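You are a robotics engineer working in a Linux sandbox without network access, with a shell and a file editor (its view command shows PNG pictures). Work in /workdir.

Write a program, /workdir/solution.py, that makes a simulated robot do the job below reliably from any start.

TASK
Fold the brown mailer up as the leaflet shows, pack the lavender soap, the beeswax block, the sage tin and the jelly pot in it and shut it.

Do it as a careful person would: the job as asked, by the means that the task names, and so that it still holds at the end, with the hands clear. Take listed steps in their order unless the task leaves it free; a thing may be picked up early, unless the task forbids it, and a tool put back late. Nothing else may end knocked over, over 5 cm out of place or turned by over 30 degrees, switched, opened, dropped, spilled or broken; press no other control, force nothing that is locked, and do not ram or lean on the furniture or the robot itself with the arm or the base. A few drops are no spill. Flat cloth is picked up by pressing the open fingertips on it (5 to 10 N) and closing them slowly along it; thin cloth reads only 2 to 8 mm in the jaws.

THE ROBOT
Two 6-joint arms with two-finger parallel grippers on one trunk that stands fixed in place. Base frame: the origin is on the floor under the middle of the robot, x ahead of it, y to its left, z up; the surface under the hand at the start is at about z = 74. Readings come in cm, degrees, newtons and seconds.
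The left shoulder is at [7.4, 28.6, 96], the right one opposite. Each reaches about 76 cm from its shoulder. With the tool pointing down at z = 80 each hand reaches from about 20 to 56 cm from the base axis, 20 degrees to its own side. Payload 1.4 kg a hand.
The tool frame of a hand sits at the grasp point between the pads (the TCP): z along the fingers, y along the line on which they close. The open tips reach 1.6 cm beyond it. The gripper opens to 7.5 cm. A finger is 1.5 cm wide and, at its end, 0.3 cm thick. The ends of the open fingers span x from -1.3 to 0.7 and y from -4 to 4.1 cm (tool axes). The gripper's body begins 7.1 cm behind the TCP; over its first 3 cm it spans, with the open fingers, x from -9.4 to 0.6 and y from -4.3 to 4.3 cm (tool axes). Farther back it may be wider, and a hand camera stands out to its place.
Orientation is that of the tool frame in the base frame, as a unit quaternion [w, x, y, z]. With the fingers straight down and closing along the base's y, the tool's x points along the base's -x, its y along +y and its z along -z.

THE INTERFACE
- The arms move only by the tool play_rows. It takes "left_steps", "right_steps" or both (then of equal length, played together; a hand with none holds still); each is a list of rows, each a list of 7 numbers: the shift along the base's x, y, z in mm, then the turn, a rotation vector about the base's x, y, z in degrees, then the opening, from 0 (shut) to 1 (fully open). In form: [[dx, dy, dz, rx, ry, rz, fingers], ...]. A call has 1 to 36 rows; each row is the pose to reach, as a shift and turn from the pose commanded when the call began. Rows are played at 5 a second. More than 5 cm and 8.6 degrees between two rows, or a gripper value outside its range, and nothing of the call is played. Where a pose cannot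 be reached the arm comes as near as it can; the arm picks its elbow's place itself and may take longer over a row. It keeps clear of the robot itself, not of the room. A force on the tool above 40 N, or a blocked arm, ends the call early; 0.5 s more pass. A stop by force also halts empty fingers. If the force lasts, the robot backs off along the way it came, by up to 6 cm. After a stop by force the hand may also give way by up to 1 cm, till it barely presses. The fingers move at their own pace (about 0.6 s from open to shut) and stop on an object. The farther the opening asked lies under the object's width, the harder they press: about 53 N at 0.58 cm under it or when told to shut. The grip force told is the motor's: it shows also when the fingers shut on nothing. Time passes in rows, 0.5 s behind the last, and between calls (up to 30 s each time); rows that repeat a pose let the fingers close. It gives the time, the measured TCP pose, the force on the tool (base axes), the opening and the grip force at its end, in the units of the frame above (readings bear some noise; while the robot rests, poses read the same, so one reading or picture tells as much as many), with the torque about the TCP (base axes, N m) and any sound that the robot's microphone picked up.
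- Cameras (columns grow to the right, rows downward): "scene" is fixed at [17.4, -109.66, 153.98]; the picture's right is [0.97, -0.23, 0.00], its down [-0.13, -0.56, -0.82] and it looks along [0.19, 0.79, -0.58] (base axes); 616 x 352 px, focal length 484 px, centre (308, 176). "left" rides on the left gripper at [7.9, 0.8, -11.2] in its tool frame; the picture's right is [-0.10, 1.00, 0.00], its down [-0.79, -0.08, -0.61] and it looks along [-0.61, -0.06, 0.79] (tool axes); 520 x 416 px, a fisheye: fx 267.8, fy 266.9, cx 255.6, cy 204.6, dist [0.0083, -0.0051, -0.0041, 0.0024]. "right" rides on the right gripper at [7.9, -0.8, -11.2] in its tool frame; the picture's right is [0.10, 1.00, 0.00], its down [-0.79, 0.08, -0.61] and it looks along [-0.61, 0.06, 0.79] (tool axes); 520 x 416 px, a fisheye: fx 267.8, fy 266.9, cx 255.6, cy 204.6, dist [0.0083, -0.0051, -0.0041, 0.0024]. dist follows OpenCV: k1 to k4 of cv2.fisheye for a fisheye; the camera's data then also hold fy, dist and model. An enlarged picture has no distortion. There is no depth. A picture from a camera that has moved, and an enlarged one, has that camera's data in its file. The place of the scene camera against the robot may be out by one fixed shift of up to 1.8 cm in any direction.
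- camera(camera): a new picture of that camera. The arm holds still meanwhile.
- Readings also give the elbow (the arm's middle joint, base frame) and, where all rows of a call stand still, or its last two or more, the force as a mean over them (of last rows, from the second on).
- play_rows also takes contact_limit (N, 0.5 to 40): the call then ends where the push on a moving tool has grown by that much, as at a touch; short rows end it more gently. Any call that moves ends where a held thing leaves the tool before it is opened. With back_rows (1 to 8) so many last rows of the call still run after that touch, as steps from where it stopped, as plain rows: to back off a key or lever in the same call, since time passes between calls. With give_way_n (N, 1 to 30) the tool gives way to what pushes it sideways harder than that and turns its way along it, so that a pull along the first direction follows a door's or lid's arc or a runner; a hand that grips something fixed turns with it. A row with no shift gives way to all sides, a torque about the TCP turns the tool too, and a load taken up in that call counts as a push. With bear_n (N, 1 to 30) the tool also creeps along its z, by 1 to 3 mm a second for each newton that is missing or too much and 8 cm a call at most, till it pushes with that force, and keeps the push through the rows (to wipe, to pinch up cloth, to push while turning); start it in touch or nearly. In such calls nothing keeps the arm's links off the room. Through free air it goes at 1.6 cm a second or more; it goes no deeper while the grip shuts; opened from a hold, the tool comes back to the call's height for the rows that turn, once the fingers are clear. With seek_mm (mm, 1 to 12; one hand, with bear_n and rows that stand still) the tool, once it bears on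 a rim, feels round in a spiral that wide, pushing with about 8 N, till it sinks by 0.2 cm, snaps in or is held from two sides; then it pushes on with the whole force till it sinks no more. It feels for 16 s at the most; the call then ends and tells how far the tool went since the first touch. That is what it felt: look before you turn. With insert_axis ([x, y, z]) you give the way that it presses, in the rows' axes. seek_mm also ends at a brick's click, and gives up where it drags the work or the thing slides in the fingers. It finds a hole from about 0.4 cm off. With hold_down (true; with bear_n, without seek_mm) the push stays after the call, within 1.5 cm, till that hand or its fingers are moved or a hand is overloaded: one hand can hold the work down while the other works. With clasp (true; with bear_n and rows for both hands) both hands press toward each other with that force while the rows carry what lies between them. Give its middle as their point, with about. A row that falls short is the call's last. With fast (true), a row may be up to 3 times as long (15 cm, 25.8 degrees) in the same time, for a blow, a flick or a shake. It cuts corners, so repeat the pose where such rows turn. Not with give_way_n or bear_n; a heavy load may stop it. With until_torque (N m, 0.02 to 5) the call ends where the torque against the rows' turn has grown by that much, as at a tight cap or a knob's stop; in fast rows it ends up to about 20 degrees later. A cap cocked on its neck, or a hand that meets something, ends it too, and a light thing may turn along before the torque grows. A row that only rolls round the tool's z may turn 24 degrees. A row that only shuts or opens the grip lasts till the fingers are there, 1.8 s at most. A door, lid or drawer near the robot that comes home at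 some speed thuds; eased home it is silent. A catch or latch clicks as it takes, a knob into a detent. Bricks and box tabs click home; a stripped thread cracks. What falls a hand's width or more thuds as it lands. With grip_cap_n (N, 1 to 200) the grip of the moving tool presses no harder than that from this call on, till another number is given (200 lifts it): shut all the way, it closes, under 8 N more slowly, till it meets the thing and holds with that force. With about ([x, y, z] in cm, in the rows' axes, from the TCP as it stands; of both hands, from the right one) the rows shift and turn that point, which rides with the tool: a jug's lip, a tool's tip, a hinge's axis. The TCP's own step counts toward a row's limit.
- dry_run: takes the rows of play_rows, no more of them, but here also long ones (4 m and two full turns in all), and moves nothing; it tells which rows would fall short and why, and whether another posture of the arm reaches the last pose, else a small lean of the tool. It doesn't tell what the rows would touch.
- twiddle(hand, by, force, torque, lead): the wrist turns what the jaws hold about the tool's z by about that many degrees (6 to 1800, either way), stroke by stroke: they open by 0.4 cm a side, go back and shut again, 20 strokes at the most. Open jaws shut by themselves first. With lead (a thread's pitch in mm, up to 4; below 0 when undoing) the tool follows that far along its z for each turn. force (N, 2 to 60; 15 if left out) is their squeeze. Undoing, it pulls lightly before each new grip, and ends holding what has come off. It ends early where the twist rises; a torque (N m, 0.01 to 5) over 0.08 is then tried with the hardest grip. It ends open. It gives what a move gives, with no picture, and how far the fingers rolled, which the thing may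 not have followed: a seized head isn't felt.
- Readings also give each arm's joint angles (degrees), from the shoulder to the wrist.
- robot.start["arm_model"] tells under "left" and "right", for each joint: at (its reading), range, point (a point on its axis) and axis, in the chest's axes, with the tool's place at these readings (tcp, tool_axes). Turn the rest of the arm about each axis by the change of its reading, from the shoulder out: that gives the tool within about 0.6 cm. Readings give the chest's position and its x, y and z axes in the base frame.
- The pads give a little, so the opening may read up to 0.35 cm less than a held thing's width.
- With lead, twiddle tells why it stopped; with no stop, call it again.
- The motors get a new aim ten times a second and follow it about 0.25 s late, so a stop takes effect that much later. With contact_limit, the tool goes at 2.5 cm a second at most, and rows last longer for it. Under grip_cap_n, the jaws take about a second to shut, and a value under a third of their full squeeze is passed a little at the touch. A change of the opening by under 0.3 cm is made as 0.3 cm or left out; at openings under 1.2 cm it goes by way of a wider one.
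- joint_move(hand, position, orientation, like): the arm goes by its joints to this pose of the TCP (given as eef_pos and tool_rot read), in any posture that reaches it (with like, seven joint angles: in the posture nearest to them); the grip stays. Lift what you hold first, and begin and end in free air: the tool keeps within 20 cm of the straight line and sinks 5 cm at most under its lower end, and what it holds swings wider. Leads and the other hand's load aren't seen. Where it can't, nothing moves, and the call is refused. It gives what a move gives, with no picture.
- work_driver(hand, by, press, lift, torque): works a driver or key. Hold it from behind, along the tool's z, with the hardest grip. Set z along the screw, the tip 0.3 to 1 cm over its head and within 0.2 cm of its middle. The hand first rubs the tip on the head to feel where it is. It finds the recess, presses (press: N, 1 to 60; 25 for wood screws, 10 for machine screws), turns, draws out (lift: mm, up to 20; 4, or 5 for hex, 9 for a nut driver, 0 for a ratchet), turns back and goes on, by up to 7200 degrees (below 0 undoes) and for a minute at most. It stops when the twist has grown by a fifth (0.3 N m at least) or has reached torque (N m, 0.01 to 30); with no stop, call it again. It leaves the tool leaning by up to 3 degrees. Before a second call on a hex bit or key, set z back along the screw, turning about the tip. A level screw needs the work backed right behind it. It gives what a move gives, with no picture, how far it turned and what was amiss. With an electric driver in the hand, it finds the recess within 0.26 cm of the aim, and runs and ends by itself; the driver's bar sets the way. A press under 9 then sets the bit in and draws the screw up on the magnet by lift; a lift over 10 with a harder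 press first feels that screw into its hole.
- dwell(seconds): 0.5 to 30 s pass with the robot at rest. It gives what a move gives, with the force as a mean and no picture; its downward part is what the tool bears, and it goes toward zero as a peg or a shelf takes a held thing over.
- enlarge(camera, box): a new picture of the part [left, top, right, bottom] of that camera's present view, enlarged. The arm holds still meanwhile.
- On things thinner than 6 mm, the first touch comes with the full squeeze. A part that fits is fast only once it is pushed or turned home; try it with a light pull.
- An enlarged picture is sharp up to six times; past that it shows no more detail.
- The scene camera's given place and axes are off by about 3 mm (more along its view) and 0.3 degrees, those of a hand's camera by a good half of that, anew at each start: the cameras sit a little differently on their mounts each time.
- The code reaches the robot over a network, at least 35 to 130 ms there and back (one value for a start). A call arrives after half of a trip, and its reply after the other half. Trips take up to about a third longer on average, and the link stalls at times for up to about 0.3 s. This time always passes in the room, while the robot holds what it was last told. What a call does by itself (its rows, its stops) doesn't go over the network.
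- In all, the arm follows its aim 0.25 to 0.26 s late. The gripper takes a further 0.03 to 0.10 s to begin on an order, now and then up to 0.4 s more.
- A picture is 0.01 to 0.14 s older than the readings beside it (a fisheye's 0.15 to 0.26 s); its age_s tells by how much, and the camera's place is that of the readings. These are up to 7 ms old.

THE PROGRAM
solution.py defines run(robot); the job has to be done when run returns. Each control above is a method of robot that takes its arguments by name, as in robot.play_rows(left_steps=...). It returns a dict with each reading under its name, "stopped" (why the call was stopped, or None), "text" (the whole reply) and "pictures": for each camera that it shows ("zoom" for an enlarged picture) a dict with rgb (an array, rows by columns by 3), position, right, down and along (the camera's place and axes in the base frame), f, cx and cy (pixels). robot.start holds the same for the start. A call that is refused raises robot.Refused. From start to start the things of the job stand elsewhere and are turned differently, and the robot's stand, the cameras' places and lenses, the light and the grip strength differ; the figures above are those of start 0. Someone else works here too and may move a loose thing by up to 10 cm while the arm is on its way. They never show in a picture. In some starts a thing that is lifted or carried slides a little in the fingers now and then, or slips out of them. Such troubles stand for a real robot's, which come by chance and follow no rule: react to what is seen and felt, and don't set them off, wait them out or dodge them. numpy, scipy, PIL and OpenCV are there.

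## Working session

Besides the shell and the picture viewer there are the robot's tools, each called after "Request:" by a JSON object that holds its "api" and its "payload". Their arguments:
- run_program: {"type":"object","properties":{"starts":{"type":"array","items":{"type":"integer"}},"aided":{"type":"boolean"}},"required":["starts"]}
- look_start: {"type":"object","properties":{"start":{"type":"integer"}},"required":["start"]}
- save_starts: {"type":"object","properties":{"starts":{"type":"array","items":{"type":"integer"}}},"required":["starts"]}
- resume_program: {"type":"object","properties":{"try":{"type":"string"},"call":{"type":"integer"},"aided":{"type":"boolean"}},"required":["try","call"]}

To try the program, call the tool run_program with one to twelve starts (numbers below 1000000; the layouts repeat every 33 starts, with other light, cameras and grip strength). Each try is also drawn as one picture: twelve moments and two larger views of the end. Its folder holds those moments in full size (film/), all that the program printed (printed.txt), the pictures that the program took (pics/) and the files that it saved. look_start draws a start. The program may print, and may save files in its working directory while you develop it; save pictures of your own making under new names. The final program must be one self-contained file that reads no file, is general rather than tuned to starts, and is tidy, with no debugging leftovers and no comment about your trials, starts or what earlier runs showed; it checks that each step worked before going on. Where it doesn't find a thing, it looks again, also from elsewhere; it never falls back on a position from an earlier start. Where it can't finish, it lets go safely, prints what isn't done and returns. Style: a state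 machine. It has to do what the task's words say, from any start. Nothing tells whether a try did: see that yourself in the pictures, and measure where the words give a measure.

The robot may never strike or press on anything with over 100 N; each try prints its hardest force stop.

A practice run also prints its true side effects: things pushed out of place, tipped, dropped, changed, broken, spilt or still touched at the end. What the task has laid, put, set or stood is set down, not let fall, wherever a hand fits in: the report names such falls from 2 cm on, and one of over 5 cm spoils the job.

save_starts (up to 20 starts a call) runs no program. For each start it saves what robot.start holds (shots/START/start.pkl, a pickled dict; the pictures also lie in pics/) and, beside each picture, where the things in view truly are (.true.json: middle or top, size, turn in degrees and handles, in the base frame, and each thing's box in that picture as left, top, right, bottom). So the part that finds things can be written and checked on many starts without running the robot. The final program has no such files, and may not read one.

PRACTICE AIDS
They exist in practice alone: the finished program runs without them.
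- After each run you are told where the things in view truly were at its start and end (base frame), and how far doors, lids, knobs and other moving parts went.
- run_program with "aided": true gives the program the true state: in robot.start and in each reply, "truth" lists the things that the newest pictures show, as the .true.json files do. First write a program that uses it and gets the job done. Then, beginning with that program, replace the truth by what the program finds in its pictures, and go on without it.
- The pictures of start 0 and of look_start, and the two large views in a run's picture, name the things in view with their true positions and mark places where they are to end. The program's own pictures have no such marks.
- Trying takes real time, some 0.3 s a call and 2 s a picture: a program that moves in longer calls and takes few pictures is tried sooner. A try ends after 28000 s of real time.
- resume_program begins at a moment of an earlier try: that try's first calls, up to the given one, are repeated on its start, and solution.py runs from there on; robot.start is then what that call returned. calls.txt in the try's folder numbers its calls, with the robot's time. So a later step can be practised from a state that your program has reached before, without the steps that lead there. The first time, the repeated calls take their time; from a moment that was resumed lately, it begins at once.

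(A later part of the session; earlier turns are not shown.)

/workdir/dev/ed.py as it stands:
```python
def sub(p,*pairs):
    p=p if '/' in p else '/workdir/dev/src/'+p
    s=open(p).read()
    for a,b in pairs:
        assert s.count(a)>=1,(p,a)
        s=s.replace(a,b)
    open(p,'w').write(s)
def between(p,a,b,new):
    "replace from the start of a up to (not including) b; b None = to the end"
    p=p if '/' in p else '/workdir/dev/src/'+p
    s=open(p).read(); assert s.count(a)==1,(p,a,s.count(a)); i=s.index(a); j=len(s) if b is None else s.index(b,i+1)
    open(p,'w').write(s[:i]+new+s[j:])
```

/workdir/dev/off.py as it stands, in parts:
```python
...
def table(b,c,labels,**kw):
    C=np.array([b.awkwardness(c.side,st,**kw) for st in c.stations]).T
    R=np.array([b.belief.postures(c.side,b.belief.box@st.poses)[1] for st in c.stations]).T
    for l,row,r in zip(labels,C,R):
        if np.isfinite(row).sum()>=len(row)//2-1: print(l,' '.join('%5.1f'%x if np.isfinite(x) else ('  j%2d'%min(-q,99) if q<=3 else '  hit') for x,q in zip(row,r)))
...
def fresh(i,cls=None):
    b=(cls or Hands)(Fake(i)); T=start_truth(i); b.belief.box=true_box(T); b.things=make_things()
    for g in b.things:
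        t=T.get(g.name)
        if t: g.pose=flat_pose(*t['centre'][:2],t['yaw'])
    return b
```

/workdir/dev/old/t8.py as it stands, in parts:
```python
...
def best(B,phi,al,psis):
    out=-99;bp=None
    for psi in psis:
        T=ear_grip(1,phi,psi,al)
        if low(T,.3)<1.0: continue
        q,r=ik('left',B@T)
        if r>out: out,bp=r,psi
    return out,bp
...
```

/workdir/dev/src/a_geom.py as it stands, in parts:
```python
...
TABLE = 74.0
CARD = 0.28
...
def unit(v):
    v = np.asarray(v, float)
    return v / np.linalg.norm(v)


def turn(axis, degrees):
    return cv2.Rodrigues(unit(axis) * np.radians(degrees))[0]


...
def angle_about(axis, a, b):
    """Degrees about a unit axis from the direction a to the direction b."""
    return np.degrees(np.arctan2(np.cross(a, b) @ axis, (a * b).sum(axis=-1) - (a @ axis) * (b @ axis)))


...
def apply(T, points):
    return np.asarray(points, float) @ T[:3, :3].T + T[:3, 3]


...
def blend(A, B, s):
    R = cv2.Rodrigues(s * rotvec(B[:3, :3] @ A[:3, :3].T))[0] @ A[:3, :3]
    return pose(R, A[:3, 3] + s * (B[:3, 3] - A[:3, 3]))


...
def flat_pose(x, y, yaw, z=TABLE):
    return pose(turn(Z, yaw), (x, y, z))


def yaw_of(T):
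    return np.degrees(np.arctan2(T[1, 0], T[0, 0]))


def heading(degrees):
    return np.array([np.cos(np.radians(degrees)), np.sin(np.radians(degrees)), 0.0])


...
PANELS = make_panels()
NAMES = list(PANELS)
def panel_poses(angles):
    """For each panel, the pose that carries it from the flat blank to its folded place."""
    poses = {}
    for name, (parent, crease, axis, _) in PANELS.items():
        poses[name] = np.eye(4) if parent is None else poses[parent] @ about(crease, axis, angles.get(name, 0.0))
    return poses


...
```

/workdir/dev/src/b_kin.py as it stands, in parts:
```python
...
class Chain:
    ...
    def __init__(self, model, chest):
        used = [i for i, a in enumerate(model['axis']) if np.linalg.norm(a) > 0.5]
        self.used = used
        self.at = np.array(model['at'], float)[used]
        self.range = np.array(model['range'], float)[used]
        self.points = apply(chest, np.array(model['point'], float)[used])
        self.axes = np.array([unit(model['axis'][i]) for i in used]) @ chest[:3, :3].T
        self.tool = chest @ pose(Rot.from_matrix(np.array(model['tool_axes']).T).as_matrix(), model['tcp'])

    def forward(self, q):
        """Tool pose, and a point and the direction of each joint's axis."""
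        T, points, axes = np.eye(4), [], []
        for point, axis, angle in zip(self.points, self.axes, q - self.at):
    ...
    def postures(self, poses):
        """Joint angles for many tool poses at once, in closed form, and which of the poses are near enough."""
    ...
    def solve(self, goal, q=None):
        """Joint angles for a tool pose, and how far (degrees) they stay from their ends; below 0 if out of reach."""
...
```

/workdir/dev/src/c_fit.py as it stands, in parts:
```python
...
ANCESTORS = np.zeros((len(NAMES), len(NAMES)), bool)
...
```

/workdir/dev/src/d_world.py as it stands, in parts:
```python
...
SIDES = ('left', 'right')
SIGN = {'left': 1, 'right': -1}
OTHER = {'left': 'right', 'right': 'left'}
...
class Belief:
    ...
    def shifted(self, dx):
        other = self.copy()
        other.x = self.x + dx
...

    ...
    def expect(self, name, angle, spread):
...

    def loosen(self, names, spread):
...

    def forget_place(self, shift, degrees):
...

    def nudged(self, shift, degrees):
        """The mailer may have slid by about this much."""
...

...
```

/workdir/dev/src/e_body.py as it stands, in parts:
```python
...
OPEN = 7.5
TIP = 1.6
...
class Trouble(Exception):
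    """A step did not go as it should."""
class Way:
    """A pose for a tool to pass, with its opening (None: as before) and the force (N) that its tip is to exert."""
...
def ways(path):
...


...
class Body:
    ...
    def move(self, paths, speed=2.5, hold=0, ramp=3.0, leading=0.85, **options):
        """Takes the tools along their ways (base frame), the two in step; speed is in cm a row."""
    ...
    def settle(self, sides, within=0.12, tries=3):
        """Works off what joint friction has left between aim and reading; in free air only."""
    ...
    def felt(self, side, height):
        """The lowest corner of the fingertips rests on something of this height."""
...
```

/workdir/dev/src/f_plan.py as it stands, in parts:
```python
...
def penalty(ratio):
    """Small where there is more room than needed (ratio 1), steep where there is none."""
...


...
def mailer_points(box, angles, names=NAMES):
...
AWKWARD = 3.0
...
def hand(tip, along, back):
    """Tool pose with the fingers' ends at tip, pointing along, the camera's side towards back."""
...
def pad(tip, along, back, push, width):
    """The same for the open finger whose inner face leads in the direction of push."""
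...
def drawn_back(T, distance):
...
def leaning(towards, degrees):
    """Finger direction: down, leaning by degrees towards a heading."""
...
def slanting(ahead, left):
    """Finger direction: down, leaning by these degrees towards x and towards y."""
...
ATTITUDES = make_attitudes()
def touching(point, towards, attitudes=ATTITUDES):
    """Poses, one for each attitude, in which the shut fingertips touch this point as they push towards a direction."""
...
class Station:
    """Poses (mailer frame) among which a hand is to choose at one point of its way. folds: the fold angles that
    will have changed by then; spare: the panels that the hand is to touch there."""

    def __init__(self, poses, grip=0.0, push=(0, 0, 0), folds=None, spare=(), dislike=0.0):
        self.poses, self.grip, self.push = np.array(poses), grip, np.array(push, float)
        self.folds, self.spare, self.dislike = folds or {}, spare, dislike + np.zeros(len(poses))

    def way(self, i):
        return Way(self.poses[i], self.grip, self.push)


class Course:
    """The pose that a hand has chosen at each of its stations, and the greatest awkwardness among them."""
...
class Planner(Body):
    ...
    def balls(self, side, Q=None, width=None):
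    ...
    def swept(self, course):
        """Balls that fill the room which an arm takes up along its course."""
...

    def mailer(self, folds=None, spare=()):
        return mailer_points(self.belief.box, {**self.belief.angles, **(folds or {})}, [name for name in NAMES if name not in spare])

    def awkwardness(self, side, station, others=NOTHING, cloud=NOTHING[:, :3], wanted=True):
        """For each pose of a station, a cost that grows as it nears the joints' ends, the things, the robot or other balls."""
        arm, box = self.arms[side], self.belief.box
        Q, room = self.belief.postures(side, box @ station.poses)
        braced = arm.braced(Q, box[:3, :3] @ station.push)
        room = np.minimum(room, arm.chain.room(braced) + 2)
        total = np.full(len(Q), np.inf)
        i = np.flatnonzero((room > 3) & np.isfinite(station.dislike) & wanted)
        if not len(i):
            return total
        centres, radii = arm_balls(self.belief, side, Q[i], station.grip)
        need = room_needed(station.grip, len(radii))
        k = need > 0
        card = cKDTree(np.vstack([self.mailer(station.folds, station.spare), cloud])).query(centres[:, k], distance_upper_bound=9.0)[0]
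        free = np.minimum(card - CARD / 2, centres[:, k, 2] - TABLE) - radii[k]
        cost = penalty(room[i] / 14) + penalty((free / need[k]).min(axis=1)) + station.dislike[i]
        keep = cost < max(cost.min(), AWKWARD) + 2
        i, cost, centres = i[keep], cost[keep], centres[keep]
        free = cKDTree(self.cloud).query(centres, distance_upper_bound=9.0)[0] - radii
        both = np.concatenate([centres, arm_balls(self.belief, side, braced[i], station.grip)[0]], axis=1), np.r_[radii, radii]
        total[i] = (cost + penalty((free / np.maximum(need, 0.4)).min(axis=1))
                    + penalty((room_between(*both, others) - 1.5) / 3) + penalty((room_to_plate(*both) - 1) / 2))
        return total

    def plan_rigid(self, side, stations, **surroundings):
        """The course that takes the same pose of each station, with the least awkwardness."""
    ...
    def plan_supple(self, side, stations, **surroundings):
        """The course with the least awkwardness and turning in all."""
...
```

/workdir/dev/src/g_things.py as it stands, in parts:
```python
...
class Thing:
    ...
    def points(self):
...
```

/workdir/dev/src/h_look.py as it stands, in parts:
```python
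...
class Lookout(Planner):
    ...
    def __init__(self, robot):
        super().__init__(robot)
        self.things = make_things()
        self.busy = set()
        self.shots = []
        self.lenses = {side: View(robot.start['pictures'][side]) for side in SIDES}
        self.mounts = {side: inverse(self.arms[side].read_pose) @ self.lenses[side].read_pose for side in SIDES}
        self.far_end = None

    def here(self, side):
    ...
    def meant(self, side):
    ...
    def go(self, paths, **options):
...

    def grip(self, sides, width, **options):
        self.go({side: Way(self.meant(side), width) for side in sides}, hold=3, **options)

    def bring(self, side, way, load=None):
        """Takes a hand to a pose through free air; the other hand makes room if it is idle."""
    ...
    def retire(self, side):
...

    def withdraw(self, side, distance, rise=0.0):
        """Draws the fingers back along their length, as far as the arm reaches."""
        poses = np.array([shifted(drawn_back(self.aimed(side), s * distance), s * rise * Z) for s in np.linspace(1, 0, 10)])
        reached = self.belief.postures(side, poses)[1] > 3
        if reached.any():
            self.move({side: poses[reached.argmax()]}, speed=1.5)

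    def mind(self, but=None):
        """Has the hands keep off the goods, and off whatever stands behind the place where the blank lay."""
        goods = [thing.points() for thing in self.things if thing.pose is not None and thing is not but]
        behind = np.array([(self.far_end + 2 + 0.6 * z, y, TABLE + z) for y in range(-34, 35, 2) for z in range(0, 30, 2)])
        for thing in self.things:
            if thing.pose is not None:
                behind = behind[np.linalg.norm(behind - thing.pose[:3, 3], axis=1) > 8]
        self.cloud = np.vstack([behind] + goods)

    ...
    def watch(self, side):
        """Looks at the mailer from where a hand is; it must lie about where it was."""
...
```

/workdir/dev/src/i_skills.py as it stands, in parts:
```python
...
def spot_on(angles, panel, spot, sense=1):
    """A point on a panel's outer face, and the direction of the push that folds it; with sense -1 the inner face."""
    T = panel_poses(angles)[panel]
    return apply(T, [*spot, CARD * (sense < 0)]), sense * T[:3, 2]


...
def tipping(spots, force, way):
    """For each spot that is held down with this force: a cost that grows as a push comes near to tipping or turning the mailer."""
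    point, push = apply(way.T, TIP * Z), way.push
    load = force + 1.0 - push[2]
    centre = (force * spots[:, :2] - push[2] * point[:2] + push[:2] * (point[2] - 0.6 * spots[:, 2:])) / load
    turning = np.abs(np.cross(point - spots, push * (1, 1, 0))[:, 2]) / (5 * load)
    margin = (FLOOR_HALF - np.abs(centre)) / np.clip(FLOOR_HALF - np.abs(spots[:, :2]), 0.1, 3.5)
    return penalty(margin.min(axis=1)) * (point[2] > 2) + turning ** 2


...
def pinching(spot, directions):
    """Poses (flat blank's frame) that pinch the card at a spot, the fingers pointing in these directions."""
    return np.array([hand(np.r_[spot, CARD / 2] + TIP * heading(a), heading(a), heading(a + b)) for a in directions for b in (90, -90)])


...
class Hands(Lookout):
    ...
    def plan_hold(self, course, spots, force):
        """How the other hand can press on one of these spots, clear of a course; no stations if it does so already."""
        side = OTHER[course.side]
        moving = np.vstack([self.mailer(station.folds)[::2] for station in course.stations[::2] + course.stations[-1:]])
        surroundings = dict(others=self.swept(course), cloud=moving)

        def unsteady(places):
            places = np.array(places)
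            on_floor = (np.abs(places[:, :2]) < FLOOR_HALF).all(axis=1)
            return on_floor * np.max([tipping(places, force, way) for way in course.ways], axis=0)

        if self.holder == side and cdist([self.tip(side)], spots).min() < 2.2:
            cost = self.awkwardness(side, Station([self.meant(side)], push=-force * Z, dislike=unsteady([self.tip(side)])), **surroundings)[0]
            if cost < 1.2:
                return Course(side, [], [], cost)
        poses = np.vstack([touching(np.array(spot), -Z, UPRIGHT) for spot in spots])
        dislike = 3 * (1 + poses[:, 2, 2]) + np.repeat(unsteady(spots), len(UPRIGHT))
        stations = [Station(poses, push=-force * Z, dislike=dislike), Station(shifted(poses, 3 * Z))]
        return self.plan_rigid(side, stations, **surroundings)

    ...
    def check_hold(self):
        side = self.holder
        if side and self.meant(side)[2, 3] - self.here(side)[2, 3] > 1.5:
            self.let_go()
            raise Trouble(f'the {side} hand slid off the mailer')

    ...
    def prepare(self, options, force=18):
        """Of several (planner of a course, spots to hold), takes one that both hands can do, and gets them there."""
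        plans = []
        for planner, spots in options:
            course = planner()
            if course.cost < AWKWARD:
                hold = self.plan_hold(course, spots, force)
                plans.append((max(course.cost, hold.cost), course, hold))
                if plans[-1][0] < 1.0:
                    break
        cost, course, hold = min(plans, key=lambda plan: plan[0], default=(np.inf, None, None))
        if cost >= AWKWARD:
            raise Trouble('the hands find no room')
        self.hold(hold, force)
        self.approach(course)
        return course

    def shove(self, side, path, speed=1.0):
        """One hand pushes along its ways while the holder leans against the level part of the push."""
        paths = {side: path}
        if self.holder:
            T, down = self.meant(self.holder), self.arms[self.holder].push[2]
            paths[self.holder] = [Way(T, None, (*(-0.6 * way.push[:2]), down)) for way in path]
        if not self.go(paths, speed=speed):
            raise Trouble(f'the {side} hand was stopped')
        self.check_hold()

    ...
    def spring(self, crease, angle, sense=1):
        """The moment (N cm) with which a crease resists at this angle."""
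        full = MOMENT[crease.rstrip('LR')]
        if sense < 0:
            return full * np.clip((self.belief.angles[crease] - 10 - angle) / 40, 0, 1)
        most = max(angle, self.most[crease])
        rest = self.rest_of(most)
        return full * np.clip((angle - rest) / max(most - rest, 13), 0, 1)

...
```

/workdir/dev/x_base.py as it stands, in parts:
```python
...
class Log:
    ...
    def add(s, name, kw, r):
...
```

```bash
cd /workdir/dev && cp -r src old/src_074 && git --version; rm src/i_skills.py && cat > src/i_hands.py <<'E'


# ---------------------------------------------------------------- holding, pushing and pinching card

SUFFIX = {'left': 'L', 'right': 'R'}
MOMENT = dict(front=31, back=31, lid=28, tuck=26, frontear=9, backear=9, wing=17, outer=20)
ELASTIC, KEPT = 14.0, 0.66
UPRIGHT = ATTITUDES[ATTITUDES[:, 2, 2] < -0.7]
SIDELONG = {side: np.array([hand(0 * Z, slanting(ahead, -lean * SIGN[side]), heading(back))[:3, :3]
                            for ahead in range(-20, 51, 10) for lean in (57, 62) for back in (160, 180, 200)]) for side in SIDES}
FLOOR_HALF = np.array([6.15, 9.83])
FLOOR_SPOTS = [(u, v, CARD) for u in (-2.5, 0, 2.5) for v in (-6, -3, 0, 3, 6)]


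def rim_spots(side):
    return [(u, 9.55 * SIGN[side], 6.6) for u in (-3, -1, 1, 3)]


def flap_spots(side):
    return [(u, v * SIGN[side], CARD) for u in (-3, -1, 1.2) for v in (12.5, 14.5)]


def crease_of(angles, name):
    T = panel_poses(angles)[name]
    return apply(T, PANELS[name][1]), T[:3, :3] @ PANELS[name][2]


def spot_on(angles, panel, spot, sense=1):
    """A point on a panel's outer face, and the direction of the push that folds it; with sense -1 the inner face."""
    T = panel_poses(angles)[panel]
    return apply(T, [*spot, CARD * (sense < 0)]), sense * T[:3, 2]


def lever(angles, crease, point, towards):
    origin, axis = crease_of(angles, crease)
    return np.cross(point - origin, towards) @ axis


def tipping(spots, force, way):
    """For each spot that is held down with this force: a cost that grows as a push comes near to tipping or turning the mailer."""
    point, push = apply(way.T, TIP * Z), way.push
    load = force + 1.0 - push[2]
    centre = (force * spots[:, :2] - push[2] * point[:2] + push[:2] * (point[2] - 0.6 * spots[:, 2:])) / load
    turning = np.abs(np.cross(point - spots, push * (1, 1, 0))[:, 2]) / (5 * load)
    margin = (FLOOR_HALF - np.abs(centre)) / np.clip(FLOOR_HALF - np.abs(spots[:, :2]), 0.1, 3.5)
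    return penalty(margin.min(axis=1)) * (point[2] > 2) + turning ** 2


def pinching(spot, directions):
    """Poses (flat blank's frame) that pinch the card at a spot, the fingers pointing in these directions."""
    return np.array([hand(np.r_[spot, CARD / 2] + TIP * heading(a), heading(a), heading(a + b)) for a in directions for b in (90, -90)])


def stages(first, last, step):
    return np.linspace(first, last, 2 + int(abs(last - first) / step))


def rest_of(most):
    """The angle to which a crease springs back after it was held for a while at this one."""
    return KEPT * max(most - ELASTIC, 0)


class Touch:
    """A spot on a panel for one hand's shut fingertips to push, and the spots where the other hand may hold the mailer.
    A sidelong finger comes in from the side, under the lid's wing."""

    def __init__(self, side, panel, spot, holds, sidelong=False):
        self.side, self.panel, self.spot, self.holds, self.sidelong = side, panel, spot, holds, sidelong
        self.attitudes = SIDELONG[side] if sidelong else ATTITUDES
        self.spare = ('wing' + SUFFIX[side], 'lid', 'backear' + SUFFIX[side]) if sidelong else ()
        self.sense = 1

    def at(self, angles):
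        return spot_on(angles, self.panel, self.spot, self.sense)

    def entry(self, T):
        return shifted(T, (0, (17.5 - abs(self.spot[1])) * SIGN[self.side], 0.6)) if self.sidelong else drawn_back(T, 4.0)


class Hands(Lookout):
    """One hand holds the mailer down while the other pushes or turns a panel. Poses are in the mailer's frame."""

    def __init__(self, robot):
        super().__init__(robot)
        self.holder = None
        self.most = dict.fromkeys(NAMES, 0.0)

    def approach(self, course):
        if course.cost >= AWKWARD:
            raise Trouble(f'the {course.side} hand finds no room')
        self.bring(course.side, course.ways[0])
        self.settle([course.side])
        self.belief.nudged(0.15, 0.5)
        self.watch(course.side)

    def free_first(self):
        return sorted(SIDES, key=lambda side: side == self.holder)

    def plan_hold(self, course, spots, force):
        """How the other hand can press on one of these spots, clear of a course; no stations if it does so already."""
        side = OTHER[course.side]
        moving = np.vstack([self.mailer(station.folds)[::2] for station in course.stations[::2] + course.stations[-1:]])
        surroundings = dict(others=self.swept(course), cloud=moving)

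        def unsteady(places):
            places = np.array(places)
            on_floor = (np.abs(places[:, :2]) < FLOOR_HALF).all(axis=1)
            return on_floor * np.max([tipping(places, force, way) for way in course.ways], axis=0)

        if self.holder == side and cdist([self.tip(side)], spots).min() < 2.2:
            cost = self.awkwardness(side, Station([self.meant(side)], push=-force * Z, dislike=unsteady([self.tip(side)])), **surroundings)[0]
            if cost < 1.2:
                return Course(side, [], [], cost)
        poses = np.vstack([touching(np.array(spot), -Z, UPRIGHT) for spot in spots])
        dislike = 3 * (1 + poses[:, 2, 2]) + np.repeat(unsteady(spots), len(UPRIGHT))
        stations = [Station(poses, push=-force * Z, dislike=dislike), Station(shifted(poses, 3 * Z))]
        return self.plan_rigid(side, stations, **surroundings)

    def touch_down(self, side, T):
        """Lowers the shut fingertips from just above a pose till they rest on the card."""
        self.go({side: shifted(T, 0.7 * Z)}, speed=1.0)
        self.settle([side], 0.15, 2)
        self.go({side: [shifted(T, -0.4 * Z), Way(shifted(T, -0.2 * Z), None, -4 * Z)]}, speed=0.7)
        self.felt(side, TABLE + apply(T, TIP * Z)[2] - np.abs(T[2, :2]) @ (0.6, 0.3))

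    def bear_down(self, side, force):
        self.go({side: Way(self.here(side), None, -force * Z)})
        self.holder = side
        self.busy.add(side)
        self.check_hold()

    def hold(self, course, force):
        if course.cost >= AWKWARD:
            raise Trouble(f'the {course.side} hand finds no place to hold the mailer')
        if course.stations:
            down, above = course.ways
            self.let_go()
            self.bring(course.side, above)
            self.watch(course.side)
            self.touch_down(course.side, down.T)
            self.bear_down(course.side, force)

    def check_hold(self):
        side = self.holder
        if side and self.meant(side)[2, 3] - self.here(side)[2, 3] > 1.5:
            raise Trouble(f'the {side} hand slid off the mailer')

    def let_go(self):
        if self.holder:
            side, self.holder = self.holder, None
            self.busy.discard(side)
            self.go({side: [self.here(side), shifted(self.here(side), 3 * Z)]}, speed=1.2)

    def choose(self, options, force):
        """Of several (planner of a course, spots to hold), the course and the hold that both hands can do best."""
        plans = []
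        for planner, spots in options:
            course = planner()
            if course.cost < AWKWARD:
                plans.append((course, self.plan_hold(course, spots, force)))
                if max(part.cost for part in plans[-1]) < 1.0:
                    break
        if not plans:
            raise Trouble('the hands find no room')
        return min(plans, key=lambda plan: max(part.cost for part in plan))

    def prepare(self, options, force=18):
        course, hold = self.choose(options, force)
        self.hold(hold, force)
        self.approach(course)
        return course

    def shove(self, side, path, speed=1.0):
        """One hand pushes along its ways while the holder leans against the level part of the push."""
        paths = {side: path}
        if self.holder:
            T, down = self.meant(self.holder), self.arms[self.holder].push[2]
            paths[self.holder] = [Way(T, None, (*(-0.6 * way.push[:2]), down)) for way in path]
        if not self.go(paths, speed=speed):
            raise Trouble(f'the {side} hand was stopped')
        self.check_hold()

    def spring(self, crease, angle, sense=1):
        """The moment (N cm) with which a crease resists at this angle."""
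        full = MOMENT[crease.rstrip('LR')]
        if sense < 0:
            return full * np.clip((self.belief.angles[crease] - 10 - angle) / 40, 0, 1)
        most = max(angle, self.most[crease])
        return full * np.clip((angle - rest_of(most)) / max(most - rest_of(most), 13), 0, 1)

    def creased(self, crease, angle, held=False):
        """Notes how far a crease was bent; gives the angle at which it should come to rest."""
        self.most[crease] = max(self.most[crease], angle - 2 - (0 if held else 0.12 * angle))
        return min(rest_of(self.most[crease]), angle)

    def loaded(self, touch, folds):
        """Fold angles and force as a touch holds the first of these folds; the other creases give."""
        angles, crease = {**self.belief.angles, **folds}, next(iter(folds))
        point, towards = touch.at(angles)
        force = self.spring(crease, angles[crease], touch.sense) / abs(lever(angles, crease, point, towards))
        locked = min(angles['innerL'], angles['innerR']) > 75
        for name in np.array(NAMES)[ANCESTORS[NAMES.index(touch.panel)]]:
            if name not in folds:
                stiffness = 13 if locked and name == 'back' else MOMENT[name.rstrip('LR')] / 11
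                angles[name] += np.clip(force * lever(angles, name, point, towards) / stiffness, -11, 11)
        return angles, force

    def finger_station(self, touch, folds, off=0.0, attitudes=None):
        """A fingertip on its spot, or off cm before it."""
        attitudes = touch.attitudes if attitudes is None else attitudes
        angles, force = ({**self.belief.angles, **folds}, 0) if off else self.loaded(touch, folds)
        point, towards = touch.at(angles)
        point = np.maximum(point - off * towards, (-np.inf, -np.inf, 1.1))
        facing = attitudes[:, :, 2] @ towards
        dislike = (0.15 + 0.04 * force) * np.sqrt(np.maximum(1 - facing ** 2, 0)) + (0.6 if touch.sidelong else 6) * np.maximum(0.15 - facing, 0)
        return Station(touching(point, towards, attitudes), 0, force * towards, angles, touch.spare, dislike)

    def plan_push(self, touch, crease, angles, off):
        """A fingertip's course through these angles of a crease."""
        before = self.finger_station(touch, {crease: angles[0]}, off)
        stations = [Station(touch.entry(before.poses)), before] + [self.finger_station(touch, {crease: a}) for a in angles]
        course = self.plan_supple(touch.side, stations)
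        course.touch = touch
        return course

    def reached(self, touch, crease, angle):
        """The angle to which the fingertip, as it reads, has pushed a crease that should be at this one."""
        angles = self.loaded(touch, {crease: angle})[0]
        point, towards = touch.at(angles)
        origin, axis = crease_of(angles, crease)
        contact = self.tip(touch.side) + np.abs(towards @ self.here(touch.side)[:3, :2]) @ (0.6, 0.3) * towards
        return angle + angle_about(axis, point - origin, contact - origin)

    def bend(self, crease, touches, to, dwell=0, off=1.2, force=18):
        """Pushes a crease round to an angle by one of these touches; gives the hand that did."""
        first = self.belief.angles[crease]
        angles, sense = stages(first, to, 24), np.sign(to - first)
        for touch in touches:
            touch.sense = sense
        course = self.prepare([(partial(self.plan_push, touch, crease, angles, off), touch.holds) for touch in touches], force)
        side, touch, first = course.side, course.touch, self.belief.angles[crease]

        def way(angle, off=0.0):
            k = np.interp(sense * angle, sense * angles, range(len(angles)))
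            i = min(int(k), len(angles) - 2)
            attitude = blend(course.ways[i + 2].T, course.ways[i + 3].T, k - i)[None, :3, :3]
            return self.finger_station(touch, {crease: angle}, off, attitude).way(0)

        self.go({side: way(first, off)}, speed=1.0)
        self.shove(side, [way(a) for a in stages(first, to, 12)])
        aim = to
        for _ in range(3):
            got = self.reached(touch, crease, to)
            if sense * (to - got) < 3:
                break
            aim += np.clip(1.2 * (to - got), -12, 12)
            self.shove(side, [way(aim)])
        if dwell:
            self.robot.dwell(seconds=dwell)
        if sense > 0:
            rest = self.creased(crease, got, dwell > 0)
        else:
            rest = got + 0.45 * max(first - 16 - got, 0)
            self.most[crease] = min(self.most[crease], ELASTIC + (rest + 16) / KEPT)
        self.shove(side, [way(a) for a in stages(to, rest - 3 * sense, 12)[1:]] + [way(rest - 3 * sense, off)], speed=1.2)
        self.reach_for(side, touch.entry(self.meant(side)))
        self.belief.expect(crease, rest, 7)
        self.belief.nudged(0.3, 1)
        return side

    def plan_twist(self, side, panel, spot, directions, steps, places=None):
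        """A pinch on a panel that can stay as it is through these changes of the folds, with the mailer at these places."""
        grips, angles = pinching(spot, directions), self.belief.angles
        places = places or [None] * len(steps)
        first, last = panel_poses(angles)[panel] @ grips, panel_poses({**angles, **steps[-1]})[panel] @ grips
        stations = ([Station(drawn_back(first, 4.5), 3.0), Station(first, 3.0, spare=(panel,))]
                    + [Station(panel_poses({**angles, **folds})[panel] @ grips, CARD, folds=folds, spare=(panel,), place=place)
                       for folds, place in zip(steps, places)]
                    + [Station(drawn_back(last, 4.0), 2.0, folds=steps[-1], spare=(panel,), place=places[-1])])
        course = self.plan_rigid(side, stations)
        course.panel, course.pinch = panel, grips[course.picks[0]]
        return course

    def twist(self, course, steps):
        self.go({course.side: [panel_poses({**self.belief.angles, **folds})[course.panel] @ course.pinch for folds in steps]}, speed=1.2)

    def seize(self, course):
        self.twist(course, [{}])
        self.settle([course.side], 0.2)
        self.grip(course.side, 0)
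        self.busy.add(course.side)

    def release(self, side):
        self.grip(side, 2.0)
        self.busy.discard(side)
        self.reach_for(side, drawn_back(self.meant(side), 5.0))
E
cat > src/j_fold.py <<'E'


# ---------------------------------------------------------------- the folds of the mailer

BENCH = flat_pose(43, 0, 0)
STRADDLES = [(v, tilt, back) for v in (0, 1.5) for tilt in (0, -10) for back in (1, -1)]


def flap_of(side):
    return [name + SUFFIX[side] for name in ('outer', 'top', 'inner')]


class Folder(Hands):
    """The ways in which the hands get at each fold."""

    # card that lies flat on the table

    def plan_flick(self, side, names, edge, marks):
        """An open finger's pad on the cut edge of the last of these panels. marks: (folds, push inwards, push upwards, sink)."""
        s = SIGN[side]
        stances = [(lean, ahead, back) for lean in (10, 15) for ahead in (0, 8, 16, 24) for back in (-1, 1)]
        dislike = np.array([(lean - 10) / 20 + (ahead / 20) ** 2 for lean, ahead, _ in stances])

        def station(folds, inwards, upwards, shift):
            tip = apply(panel_poses({**self.belief.angles, **folds})[names[-1]], (edge[0], s * edge[1], 0.05)) + shift
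            poses = [pad(tip, slanting(ahead, -lean * s), back * X, -s * Y, 3.0) for lean, ahead, back in stances]
            return Station(poses, 3.0, (0, -s * inwards, upwards), folds, names, dislike)

        flat = dict.fromkeys(names, 0.0)
        return self.plan_rigid(side, [station(flat, 0, 0, (0, 0.9 * s, 1.5)), station(flat, 0, 0, 0)]
                               + [station(dict(zip(names, folds)), inwards, upwards, -sink * Z) for folds, inwards, upwards, sink in marks])

    def flick(self, side, names, edge, marks):
        """Sets a pad on the table beside a cut edge, slides it against the edge and lifts that by friction."""
        course = self.prepare([(partial(self.plan_flick, side, names, edge, marks), FLOOR_SPOTS)], 28)
        inwards, T = -SIGN[side] * Y, course.ways[1].T
        self.go({side: shifted(T, -0.9 * inwards - 0.5 * Z)}, speed=0.5)
        self.go({side: Way(shifted(T, -0.9 * inwards), None, -6 * Z)}, leading=0)
        self.felt(side, TABLE)
        for down in (4, 2.5, 1, -0.5, -2):
            self.go({side: Way(T, None, 4 * inwards - down * Z)}, speed=0.5, leading=0)
            if (self.here(side)[:3, 3] - T[:3, 3]) @ inwards > 0:
                break
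        self.go({side: course.ways[2:]}, speed=0.9, ramp=4, leading=0)
        self.belief.nudged(0.2, 0.7)

    def flick_ear(self, side):
        ear = 'backear' + SUFFIX[side]
        self.flick(side, [ear], (8.9, 15.2), [([8], 4, 3.5, 0), ([25], 3.6, 2.3, 0), ([50], 2.6, 0.9, 0)])
        self.go({side: [self.here(side), shifted(self.here(side), 4 * SIGN[side] * Y)]}, speed=1.2)
        self.belief.expect(ear, 12, 7)

    def raise_flap(self, side):
        names = flap_of(side)
        self.flick(side, names, (-0.5, 22.87),
                   [((3, 2, 2), 4, 4, 0), ((10, 6, 6), 4, 4, 0), ((25, 8, 8), 4, 3, 0), ((40, 8, 8), 3.5, 2, 0.2), ((55, 8, 8), 3, 1, 0.6),
                    ((70, 8, 8), 2.5, 0, 1), ((80, 8, 8), 2.5, 0, 1.4), ((60, 5, 5), 1, 0, 1.4), ((35, 2, 2), 0, 0, 1), ((30, 2, 2), 0, 0, -3)])
        self.belief.expect(names[0], 40, 10)
        self.belief.loosen(names[1:], 2.5)

    def plan_pry(self, side):
        """The lower of the open fingers slides in under the raised back ear and on under the back wall, and lifts that."""
        s = SIGN[side]
        stances = [(lean, yaw) for lean in (64, 60) for yaw in (8, 15, 22, 29, 36)]
        dislike = np.array([(64 - lean) / 20 + ((yaw - 15) / 20) ** 2 for lean, yaw in stances])
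        spare = ('back', 'lid', 'backear' + SUFFIX[side], 'wing' + SUFFIX[side])

        def station(tip, push=(0, 0, 0), folds=None):
            poses = [pad(tip, leaning(-90 * s, lean) + np.tan(np.radians(yaw)) * X, -X, Z, 5.0) for lean, yaw in stances]
            return Station(poses, 5.0, push, folds, spare, dislike)

        def lifting(angle, force):
            point, towards = spot_on({'back': angle}, 'back', (11.1, 7.8 * s))
            return station(point, force * towards, {'back': angle})

        sliding = [station((11, v * s, z)) for v, z in ((18, 3), (16.5, 0.7), (15.3, 0.2), (14, 0.2), (11, 0.4), (9.8, 0.7), (7.5, 0.7))]
        leaving = [lifting(18, 0), station((11, 12 * s, 2)), station((11, 17.5 * s, 2))]
        return self.plan_rigid(side, sliding + [lifting(20, 5), lifting(35, 6.5), lifting(46, 7)] + leaving)

    def pry(self, side):
        far_ear = [(u, -v * SIGN[side], CARD) for u in (8.5, 10) for v in (11, 12.5)]
        course = self.prepare([(partial(self.plan_pry, side), far_ear)])
        self.go({side: course.ways[1]}, speed=1.2)
        self.settle([side])
        self.watch(side)
        self.busy.add(side)
        self.go({side: course.ways[2:7]}, speed=0.6)
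        self.belief.expect('back', 6, 3)
        self.belief.loosen(['backear' + SUFFIX[side]], 8)
        self.belief.nudged(0.5, 2)
        self.hold(self.plan_hold(course, FLOOR_SPOTS, 28), 28)
        extra = 1.0
        for way in course.ways[7:10]:
            for _ in range(3):
                self.shove(side, [Way(way.T, None, extra * way.push)], speed=0.7)
                lag = (apply(way.T, TIP * Z) - self.tip(side)) @ unit(way.push)
                extra = np.clip(extra + 0.35 * lag, 0.3, 2.0)
                if lag < 0.35:
                    break
        self.shove(side, course.ways[10:])
        self.busy.discard(side)
        self.belief.expect('back', self.creased('back', 44), 5)
        self.belief.nudged(0.7, 3)

    def carry(self, goal):
        """Pinches a wing of the raised lid and takes the mailer to a place on the table."""
        self.let_go()
        places = [blend(self.belief.box, goal, s) for s in (0.33, 0.67, 1)]
        course = min((self.plan_twist(side, 'wing' + SUFFIX[side], (19.8, 12.4 * SIGN[side]), SIGN[side] * np.arange(200, 280, 10), [{}] * 3, places)
                      for side in SIDES), key=lambda course: course.cost)
        side = course.side
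        self.retire(OTHER[side])
        self.approach(course)
        self.seize(course)
        T = self.here(side)
        self.move({side: [shifted(place @ T, 0.5 * Z) for place in [self.belief.box] + places] + [goal @ T]}, speed=1.2)
        self.settle([side], 0.3)
        self.belief.box = goal
        self.belief.forget_place(1.0, 3.0)
        self.belief.loosen(['back', course.panel], 5)
        self.release(side)
        return side

    def scoop_front(self, side):
        """The other hand rocks the mailer back by its lid, so that this one gets a finger under the front wall and raises it."""
        s, other, back = SIGN[side], OTHER[side], self.belief.angles['back']

        def scoop(tip, lean=43, width=OPEN, push=(0, 0, 0)):
            return Way(pad(tip, leaning(-15 * s, lean), heading(75 * s), X, width), width, push)

        def rocking(angle):
            point, towards = spot_on({'back': angle}, 'lid', (15.6 - 0.02 * (back - angle), -4 * s), -1)
            return Way(hand(point - 0.3 * towards, slanting(35, 10 * s), -s * Y), 0)

        def raising(angle):
            point, towards = spot_on({'front': angle}, 'front', (-11.15, 6.5 * s))
            if angle < 47:
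                point = spot_on({'front': angle}, 'front', (-12.38, 6.5 * s))[0] + np.interp(angle, (20, 47), (3, 1.23)) * leaning(0, 43)
                towards = unit(towards + 0.4 * X)
            return scoop(point, np.interp(angle, (60, 140), (43, 48)), np.interp(angle, (25, 50), (6, 2.4)), self.spring('front', angle) / 4.7 * towards)

        self.let_go()
        self.bring(side, scoop((-14.2, 6.5 * s, 3.5), 40))
        self.settle([side])
        self.watch(side)
        self.go({side: scoop((-13.6, 6.5 * s, 1.5), 40)}, speed=1.0)
        self.settle([side])
        self.busy.add(side)
        self.bring(other, rocking(back + 19))
        self.settle([other], 0.3)
        self.watch(other)
        self.go({other: [rocking(back - a) for a in (-2, 8, 18, 31)]}, speed=0.8)
        self.settle([other], 0.3)
        self.go({side: scoop((-9.2, 6.5 * s, 1.5))}, speed=0.8, contact_limit=12)
        self.go({other: [rocking(back - a) for a in (18, 8, -2, -17)]}, speed=0.8)
        T = hand((0.8, -3.8 * s, CARD + 0.25), slanting(3, 21 * s), heading(-125 * s))
        self.go({other: [shifted(T, 3 * Z), shifted(T, Z)]}, speed=1.5)
        self.settle([other], 0.3)
        self.go({other: Way(T, None, -12 * Z)}, speed=0.7)
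        self.bear_down(other, 28)
        self.shove(side, [raising(a) for a in (40, 50, 60, 75, 90, 105, 115)], speed=0.8)
        rest = self.creased('front', 108)
        self.shove(side, [raising(a) for a in (95, 75, 55)])
        self.reach_for(side, shifted(self.meant(side), (-2.5, 0, 3)))
        self.busy.discard(side)
        self.belief.expect('front', rest, 10)
        self.belief.expect('back', back - 5, 7)
        self.belief.nudged(1.0, 3)
        self.let_go()

    # the side walls

    def plan_roll(self, side):
        """The inner finger leads the flap over the ears; the outer one then comes down outside, and the two squeeze."""
        s, (outer, top, inner) = SIGN[side], flap_of(side)
        first, stations = self.belief.angles[outer], []
        for raised, rolled, lean, width, force, reach in (
                (first - 14, 4, 35, 0, 0, 8), (first - 8, 4, 35, 0, 0, 4.3), (60, 8, 32, 0, 1.5, 4.3), (88, 18, 28, 0, 3, 4.3),
                (90, 35, 22, 0, 4, 4.3), (90, 55, 15, 0, 4.5, 4.3), (90, 72, 8, 3, 5, 4.3), (90, 88, 0, 6.8, 5, 4.3),
                (90, 105, 0, 6.2, 4, 4.3), (90, 120, 0, 5, 4, 4.3), (90, 135, 0, 4.1, 4, 4.3), (90, 150, 0, 3.1, 4, 4.3),
                (90, 165, 0, 2.1, 2, 4.3), (90, 180, 0, 0.9, 0, 4.3)):
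            folds = {outer: raised, top: min(0.75 * rolled, 90), inner: rolled - min(0.75 * rolled, 90)}
            T = panel_poses(folds)[inner]
            push = force * (T[:3, 2] - s * T[:3, 1] * np.interp(raised + rolled, (150, 200), (0.4, 0)))
            poses = [pad(apply(T, (u, s * (16.81 + reach), -0.15)), slanting(ahead, -lean * s), -X, s * Y, width)
                     for u in (-1.5, -0.5, 0.5) for ahead in (16, 22, 28, 34, 40)]
            stations.append(Station(poses, width, push, folds, (outer, top, inner, 'frontear' + SUFFIX[side], 'backear' + SUFFIX[side])))
        return self.plan_rigid(side, stations)

    def roll(self, side):
        """Rolls a side wall over the ears, squeezes it and drags its tabs down; tells whether they clicked."""
        course = self.prepare([(partial(self.plan_roll, side), FLOOR_SPOTS)])
        self.shove(side, course.ways[1:], speed=0.8)
        self.busy.add(side)
        self.grip(side, 0)
        clicked = 'click' in self.reply['text']
        for push in (0, 12, 18, 24):
            if not clicked:
                self.go({side: Way(course.ways[-1].T, 0, -push * Z)}, speed=0.8, hold=5, grip_cap_n=9)
                clicked = 'click' in self.reply['text']
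        self.go({side: course.ways[-1].T})
        self.grip(side, 3.0)
        self.go({side: shifted(self.meant(side), 7.5 * Z)}, speed=1.5, grip_cap_n=200)
        self.busy.discard(side)
        for name in flap_of(side):
            self.belief.expect(name, 90, 2.5)
        return clicked

    def press_home(self, side):
        """Presses on the top of a rolled wall; tells whether its tabs clicked."""
        poses = touching(np.array([0.7, 9.35 * SIGN[side], 6.7]), -Z, UPRIGHT)
        course = self.plan_rigid(side, [Station(shifted(poses, 2 * Z), dislike=3 * (1 + poses[:, 2, 2])), Station(poses, push=-19 * Z)],
                                 others=self.balls(OTHER[side]))
        above, down = course.ways
        self.approach(course)
        self.go({side: [down.T, down]}, speed=0.7, hold=2)
        clicked = 'click' in self.reply['text']
        self.go({side: [down.T, above]})
        return clicked

    # the lid

    def turn_wing(self, side, to=120):
        """Pinches a wing of the lid and turns it in."""
        s, wing = SIGN[side], 'wing' + SUFFIX[side]
        first = self.belief.angles[wing]
        steps = [{wing: a} for a in stages(first, to, 30)[1:]] + [{wing: 0.6 * to}]
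        course = self.prepare([(partial(self.plan_twist, side, wing, (20.3, 12.4 * s), s * np.arange(220, 280, 10), steps),
                                rim_spots(OTHER[side]))])
        self.seize(course)
        self.twist(course, [{wing: a} for a in stages(first, to, 12)])
        self.robot.dwell(seconds=5)
        self.twist(course, [{wing: a} for a in stages(to, 0.6 * to, 12)])
        self.release(side)
        self.belief.expect(wing, self.creased(wing, to), 9)
        self.belief.nudged(0.3, 1)

    def plan_tuck(self, side, to):
        lid = 80 - self.belief.angles['back']
        steps = [{'lid': lid, 'tuck': a} for a in (to / 3, to * 2 / 3, to)] + [{'tuck': 0.55 * to}]
        course = self.plan_twist(side, 'tuck', (27.6, 5.0 * SIGN[side]), SIGN[side] * np.arange(180, 260, 10), steps)
        course.lid, course.to = lid, to
        return course

    def turn_tuck(self):
        """Pinches the tuck flap and turns it towards the tray; gives the hand that did."""
        course = self.prepare([(partial(self.plan_tuck, side, to), rim_spots(OTHER[side])) for to in (90, 80) for side in self.free_first()])
        first, lid, to = self.belief.angles, course.lid, course.to
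        self.seize(course)
        self.twist(course, [{'lid': first['lid'] + min(2 * s, 1) * (lid - first['lid']), 'tuck': first['tuck'] + s * (to - first['tuck'])}
                            for s in np.linspace(0, 1, 8)])
        self.robot.dwell(seconds=15)
        self.twist(course, [{'lid': lid, 'tuck': 0.8 * to}, {'tuck': 0.55 * to}])
        self.release(course.side)
        self.belief.expect('tuck', self.creased('tuck', to, True), 6)
        self.belief.loosen(['lid'], 3)
        return course.side

    def straddling(self, side, lid, tuck, lean=None, slack=0.0, off=0.0):
        """Open fingers across the ridge between lid and tuck flap: one on the flap, the other slack cm above the lid."""
        folds = {'lid': lid, 'tuck': tuck}
        angles = {**self.belief.angles, **folds}
        (low, inwards), (high, downwards) = spot_on(angles, 'tuck', (28.3, 0)), spot_on(angles, 'lid', (21.0, 0))
        levers = np.array([[lever(angles, crease, low, axis) for axis in (X, Z)] for crease in folds])
        push = np.linalg.solve(levers, [self.spring(crease, angle) for crease, angle in folds.items()]) @ (X, Z)
        if not slack:
            push = leaning(0, 28) * min(self.spring('lid', lid) / lever(angles, 'lid', (low + high) / 2, leaning(0, 28)), 8)
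        lean = angles['back'] + lid + tuck / 2 - 180 if lean is None else lean
        width = min(((low - high) @ downwards + slack) / (turn(Y, -lean)[:, 0] @ -downwards), OPEN)
        poses = [pad(low + off * Z + v * SIGN[side] * Y, turn(Y, -lean) @ turn(X, tilt * SIGN[side]) @ -Z, back * Y, X, width)
                 for v, tilt, back in STRADDLES]
        return Station(poses, width, push * (not off), folds, ('lid', 'tuck'))

    def lid_pressing(self, side, lid, lean, width, force):
        folds = {'lid': lid, 'tuck': 180 - lid}
        high = spot_on({**self.belief.angles, **folds}, 'lid', (21.0, 0))[0]
        poses = [pad(high + v * SIGN[side] * Y, turn(Y, -lean) @ turn(X, tilt * SIGN[side]) @ -Z, back * Y, -X, width) for v, tilt, back in STRADDLES]
        return Station(poses, width, -force * Z, folds, ('lid', 'tuck'))

    def plan_shut(self, side):
        lid, tuck = self.belief.angles['lid'], self.belief.angles['tuck']
        lean = np.interp(lid, (0, 35), (20, 4))
        before = [self.straddling(side, lid, tuck, lean, 1.5, off) for off in (4.0, 1.0)]
        folding = [self.straddling(side, lid + s ** 0.7 * (30 - lid), tuck + s * (118 - tuck), lean + s * (3 - lean), min(1.5, 5.5 - 5 * s))
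                   for s in np.linspace(0, 1, 7)]
        lowering = [self.straddling(side, a, 118 + 0.12 * (a - 32)) for a in (32, 41, 50, 58, 64, 70)]
        pressing = [self.lid_pressing(side, *mark) for mark in ((72, 24, 4.2, 4), (75, 8, 5.5, 5), (83, 0, 6, 6), (92, 0, 6, 9))]
        return self.plan_rigid(side, before + folding + lowering + pressing + [self.lid_pressing(side, 72, 0, 6, 0)])

    def shut_lid(self):
        """One open hand folds the tuck flap under, leads it in behind the front wall and presses the lid home."""
        self.let_go()
        course = min((self.plan_shut(side) for side in SIDES), key=lambda course: course.cost)
        self.approach(course)
        side, path = course.side, [station.way(course.picks[0]) for station in self.plan_shut(course.side).stations]
        self.go({side: path[1]}, speed=1.2)
        for way in path[2:-1]:
            self.shove(side, [way], speed=0.6)
        self.robot.dwell(seconds=25)
        self.shove(side, [Way(path[-2].T), path[-1]], speed=0.6)
        for name in ('lid', 'tuck', 'wingL', 'wingR'):
            self.belief.expect(name, 90, 2)
        self.belief.nudged(1.0, 3)
        return side
E
python3 - <<'E'
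from ed import *
sub('f_plan.py',
("""will have changed by then; spare: the panels that the hand is to touch there.\"\"\"

    def __init__(self, poses, grip=0.0, push=(0, 0, 0), folds=None, spare=(), dislike=0.0):
        self.poses, self.grip, self.push = np.array(poses), grip, np.array(push, float)
""","""will have changed by then; spare: the panels that the hand is to touch there; place: where the mailer will have got to.\"\"\"

    def __init__(self, poses, grip=0.0, push=(0, 0, 0), folds=None, spare=(), dislike=0.0, place=None):
        self.poses, self.grip, self.push, self.place = np.array(poses), grip, np.array(push, float), place
"""),
("""    def mailer(self, folds=None, spare=()):
        return mailer_points(self.belief.box, {**self.belief.angles, **(folds or {})}, [name for name in NAMES if name not in spare])
""","""    def mailer(self, folds=None, spare=(), place=None):
        return mailer_points(self.belief.box if place is None else place, {**self.belief.angles, **(folds or {})},
                             [name for name in NAMES if name not in spare])
"""),
("arm, box = self.arms[side], self.belief.box\n","arm, box = self.arms[side], self.belief.box if station.place is None else station.place\n"),
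("self.mailer(station.folds, station.spare), cloud","self.mailer(station.folds, station.spare, box), cloud"))
sub('b_kin.py',("""model['tcp'])
""","""model['tcp'])
        shoulder, elbow, wrist = self.points[1:4]
        straight = self.at[2] - angle_about(self.axes[2], elbow - shoulder, wrist - elbow)
        self.range[2, 0] = max(self.range[2, 0], straight + 6)
"""))
sub('h_look.py',("""    def grip(self, sides, width, **options):
        self.go({side: Way(self.meant(side), width) for side in sides}, hold=3, **options)
""","""    def grip(self, side, width, **options):
        self.go({side: Way(self.meant(side), width)}, hold=3, **options)
"""),("self.far_end = None","self.far_end = 58.0\n        self.mind()"),("        self.shots = []\n",""))
between('h_look.py','    def withdraw(','    def mind(','''    def reach_for(self, side, T):
        """Moves a hand straight towards a pose, as far as the arm reaches."""
        poses = np.array([blend(self.meant(side), T, s) for s in np.linspace(1, 0, 10)])
        reached = self.belief.postures(side, self.belief.box @ poses)[1] > 3
        if reached.any():
            self.go({side: poses[reached.argmax()]}, speed=1.5)

''')
E
cat > o4.py <<'E'
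from off import *
import sys
def say(*a): pass
def free(b): 
    for g in b.things: g.pose=None
    b.far_end=b.mailer()[:,0].max(); b.mind()
for i in map(int,sys.argv[1:]) if sys.argv[1:] else range(33):
    b=fresh(i,Folder); free(b); B=b.belief.box; out='%2d (%.0f %3.0f %4.0f)'%(i,B[0,3],B[1,3],yaw_of(B))
    for side in SIDES:
        s=SIGN[side]; S=SUFFIX[side]; b.belief.expect('back',0,.2); b.most['back']=0; r=[]
        def both(c,spots,f):
            r.append('%.1f/%.1f'%(min(c.cost,9.9),min(b.plan_hold(c,spots,f).cost,9.9)) if c.cost<AWKWARD else '   -   ')
        c=b.plan_flick(side,['backear'+S],(8.9,15.2),[([8], 4, 3.5, 0), ([25], 3.6, 2.3, 0), ([50], 2.6, 0.9, 0)]); both(c,FLOOR_SPOTS,28); r.append('a%d'%(c.picks[0]//2%4))
        c=b.plan_pry(side); both(c,[(u, -v * s, CARD) for u in (8.5, 10) for v in (11, 12.5)],18); both(c,FLOOR_SPOTS,28)
        if c.cost<AWKWARD:
          for first,to,most,holds in ((16,80,38,FLOOR_SPOTS),(36,130,70,flap_spots(OTHER[side]))):
            b.belief.expect('back',first,1); b.most['back']=most
            both(b.plan_push(Touch(side,'wing'+S,(16.5,10.3*s),holds,True),'back',stages(first,to,24),1.9),holds,28)
        out+=' | '+side[0]+' '+' '.join(r)
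    b.belief.expect('back',65,1); places = [blend(B, BENCH, s) for s in (0.33, 0.67, 1)]
    out+=' | carry '+' '.join('%.1f'%min(9.9,b.plan_twist(side, 'wing' + SUFFIX[side], (19.8, 12.4 * SIGN[side]), SIGN[side] * np.arange(200, 280, 10), [{}] * 3, places).cost) for side in SIDES)
    print(out,flush=True)
E
(time python3 o4.py $(seq 0 16) > /tmp/a.txt 2>&1 & python3 o4.py $(seq 17 32) > /tmp/b.txt 2>&1; wait); cat /tmp/a.txt /tmp/b.txt
```

```text
Still running in the background as job /tmp/bash_jobs.1000/65633037c330 (pid 3251).bash: git: command not found
```

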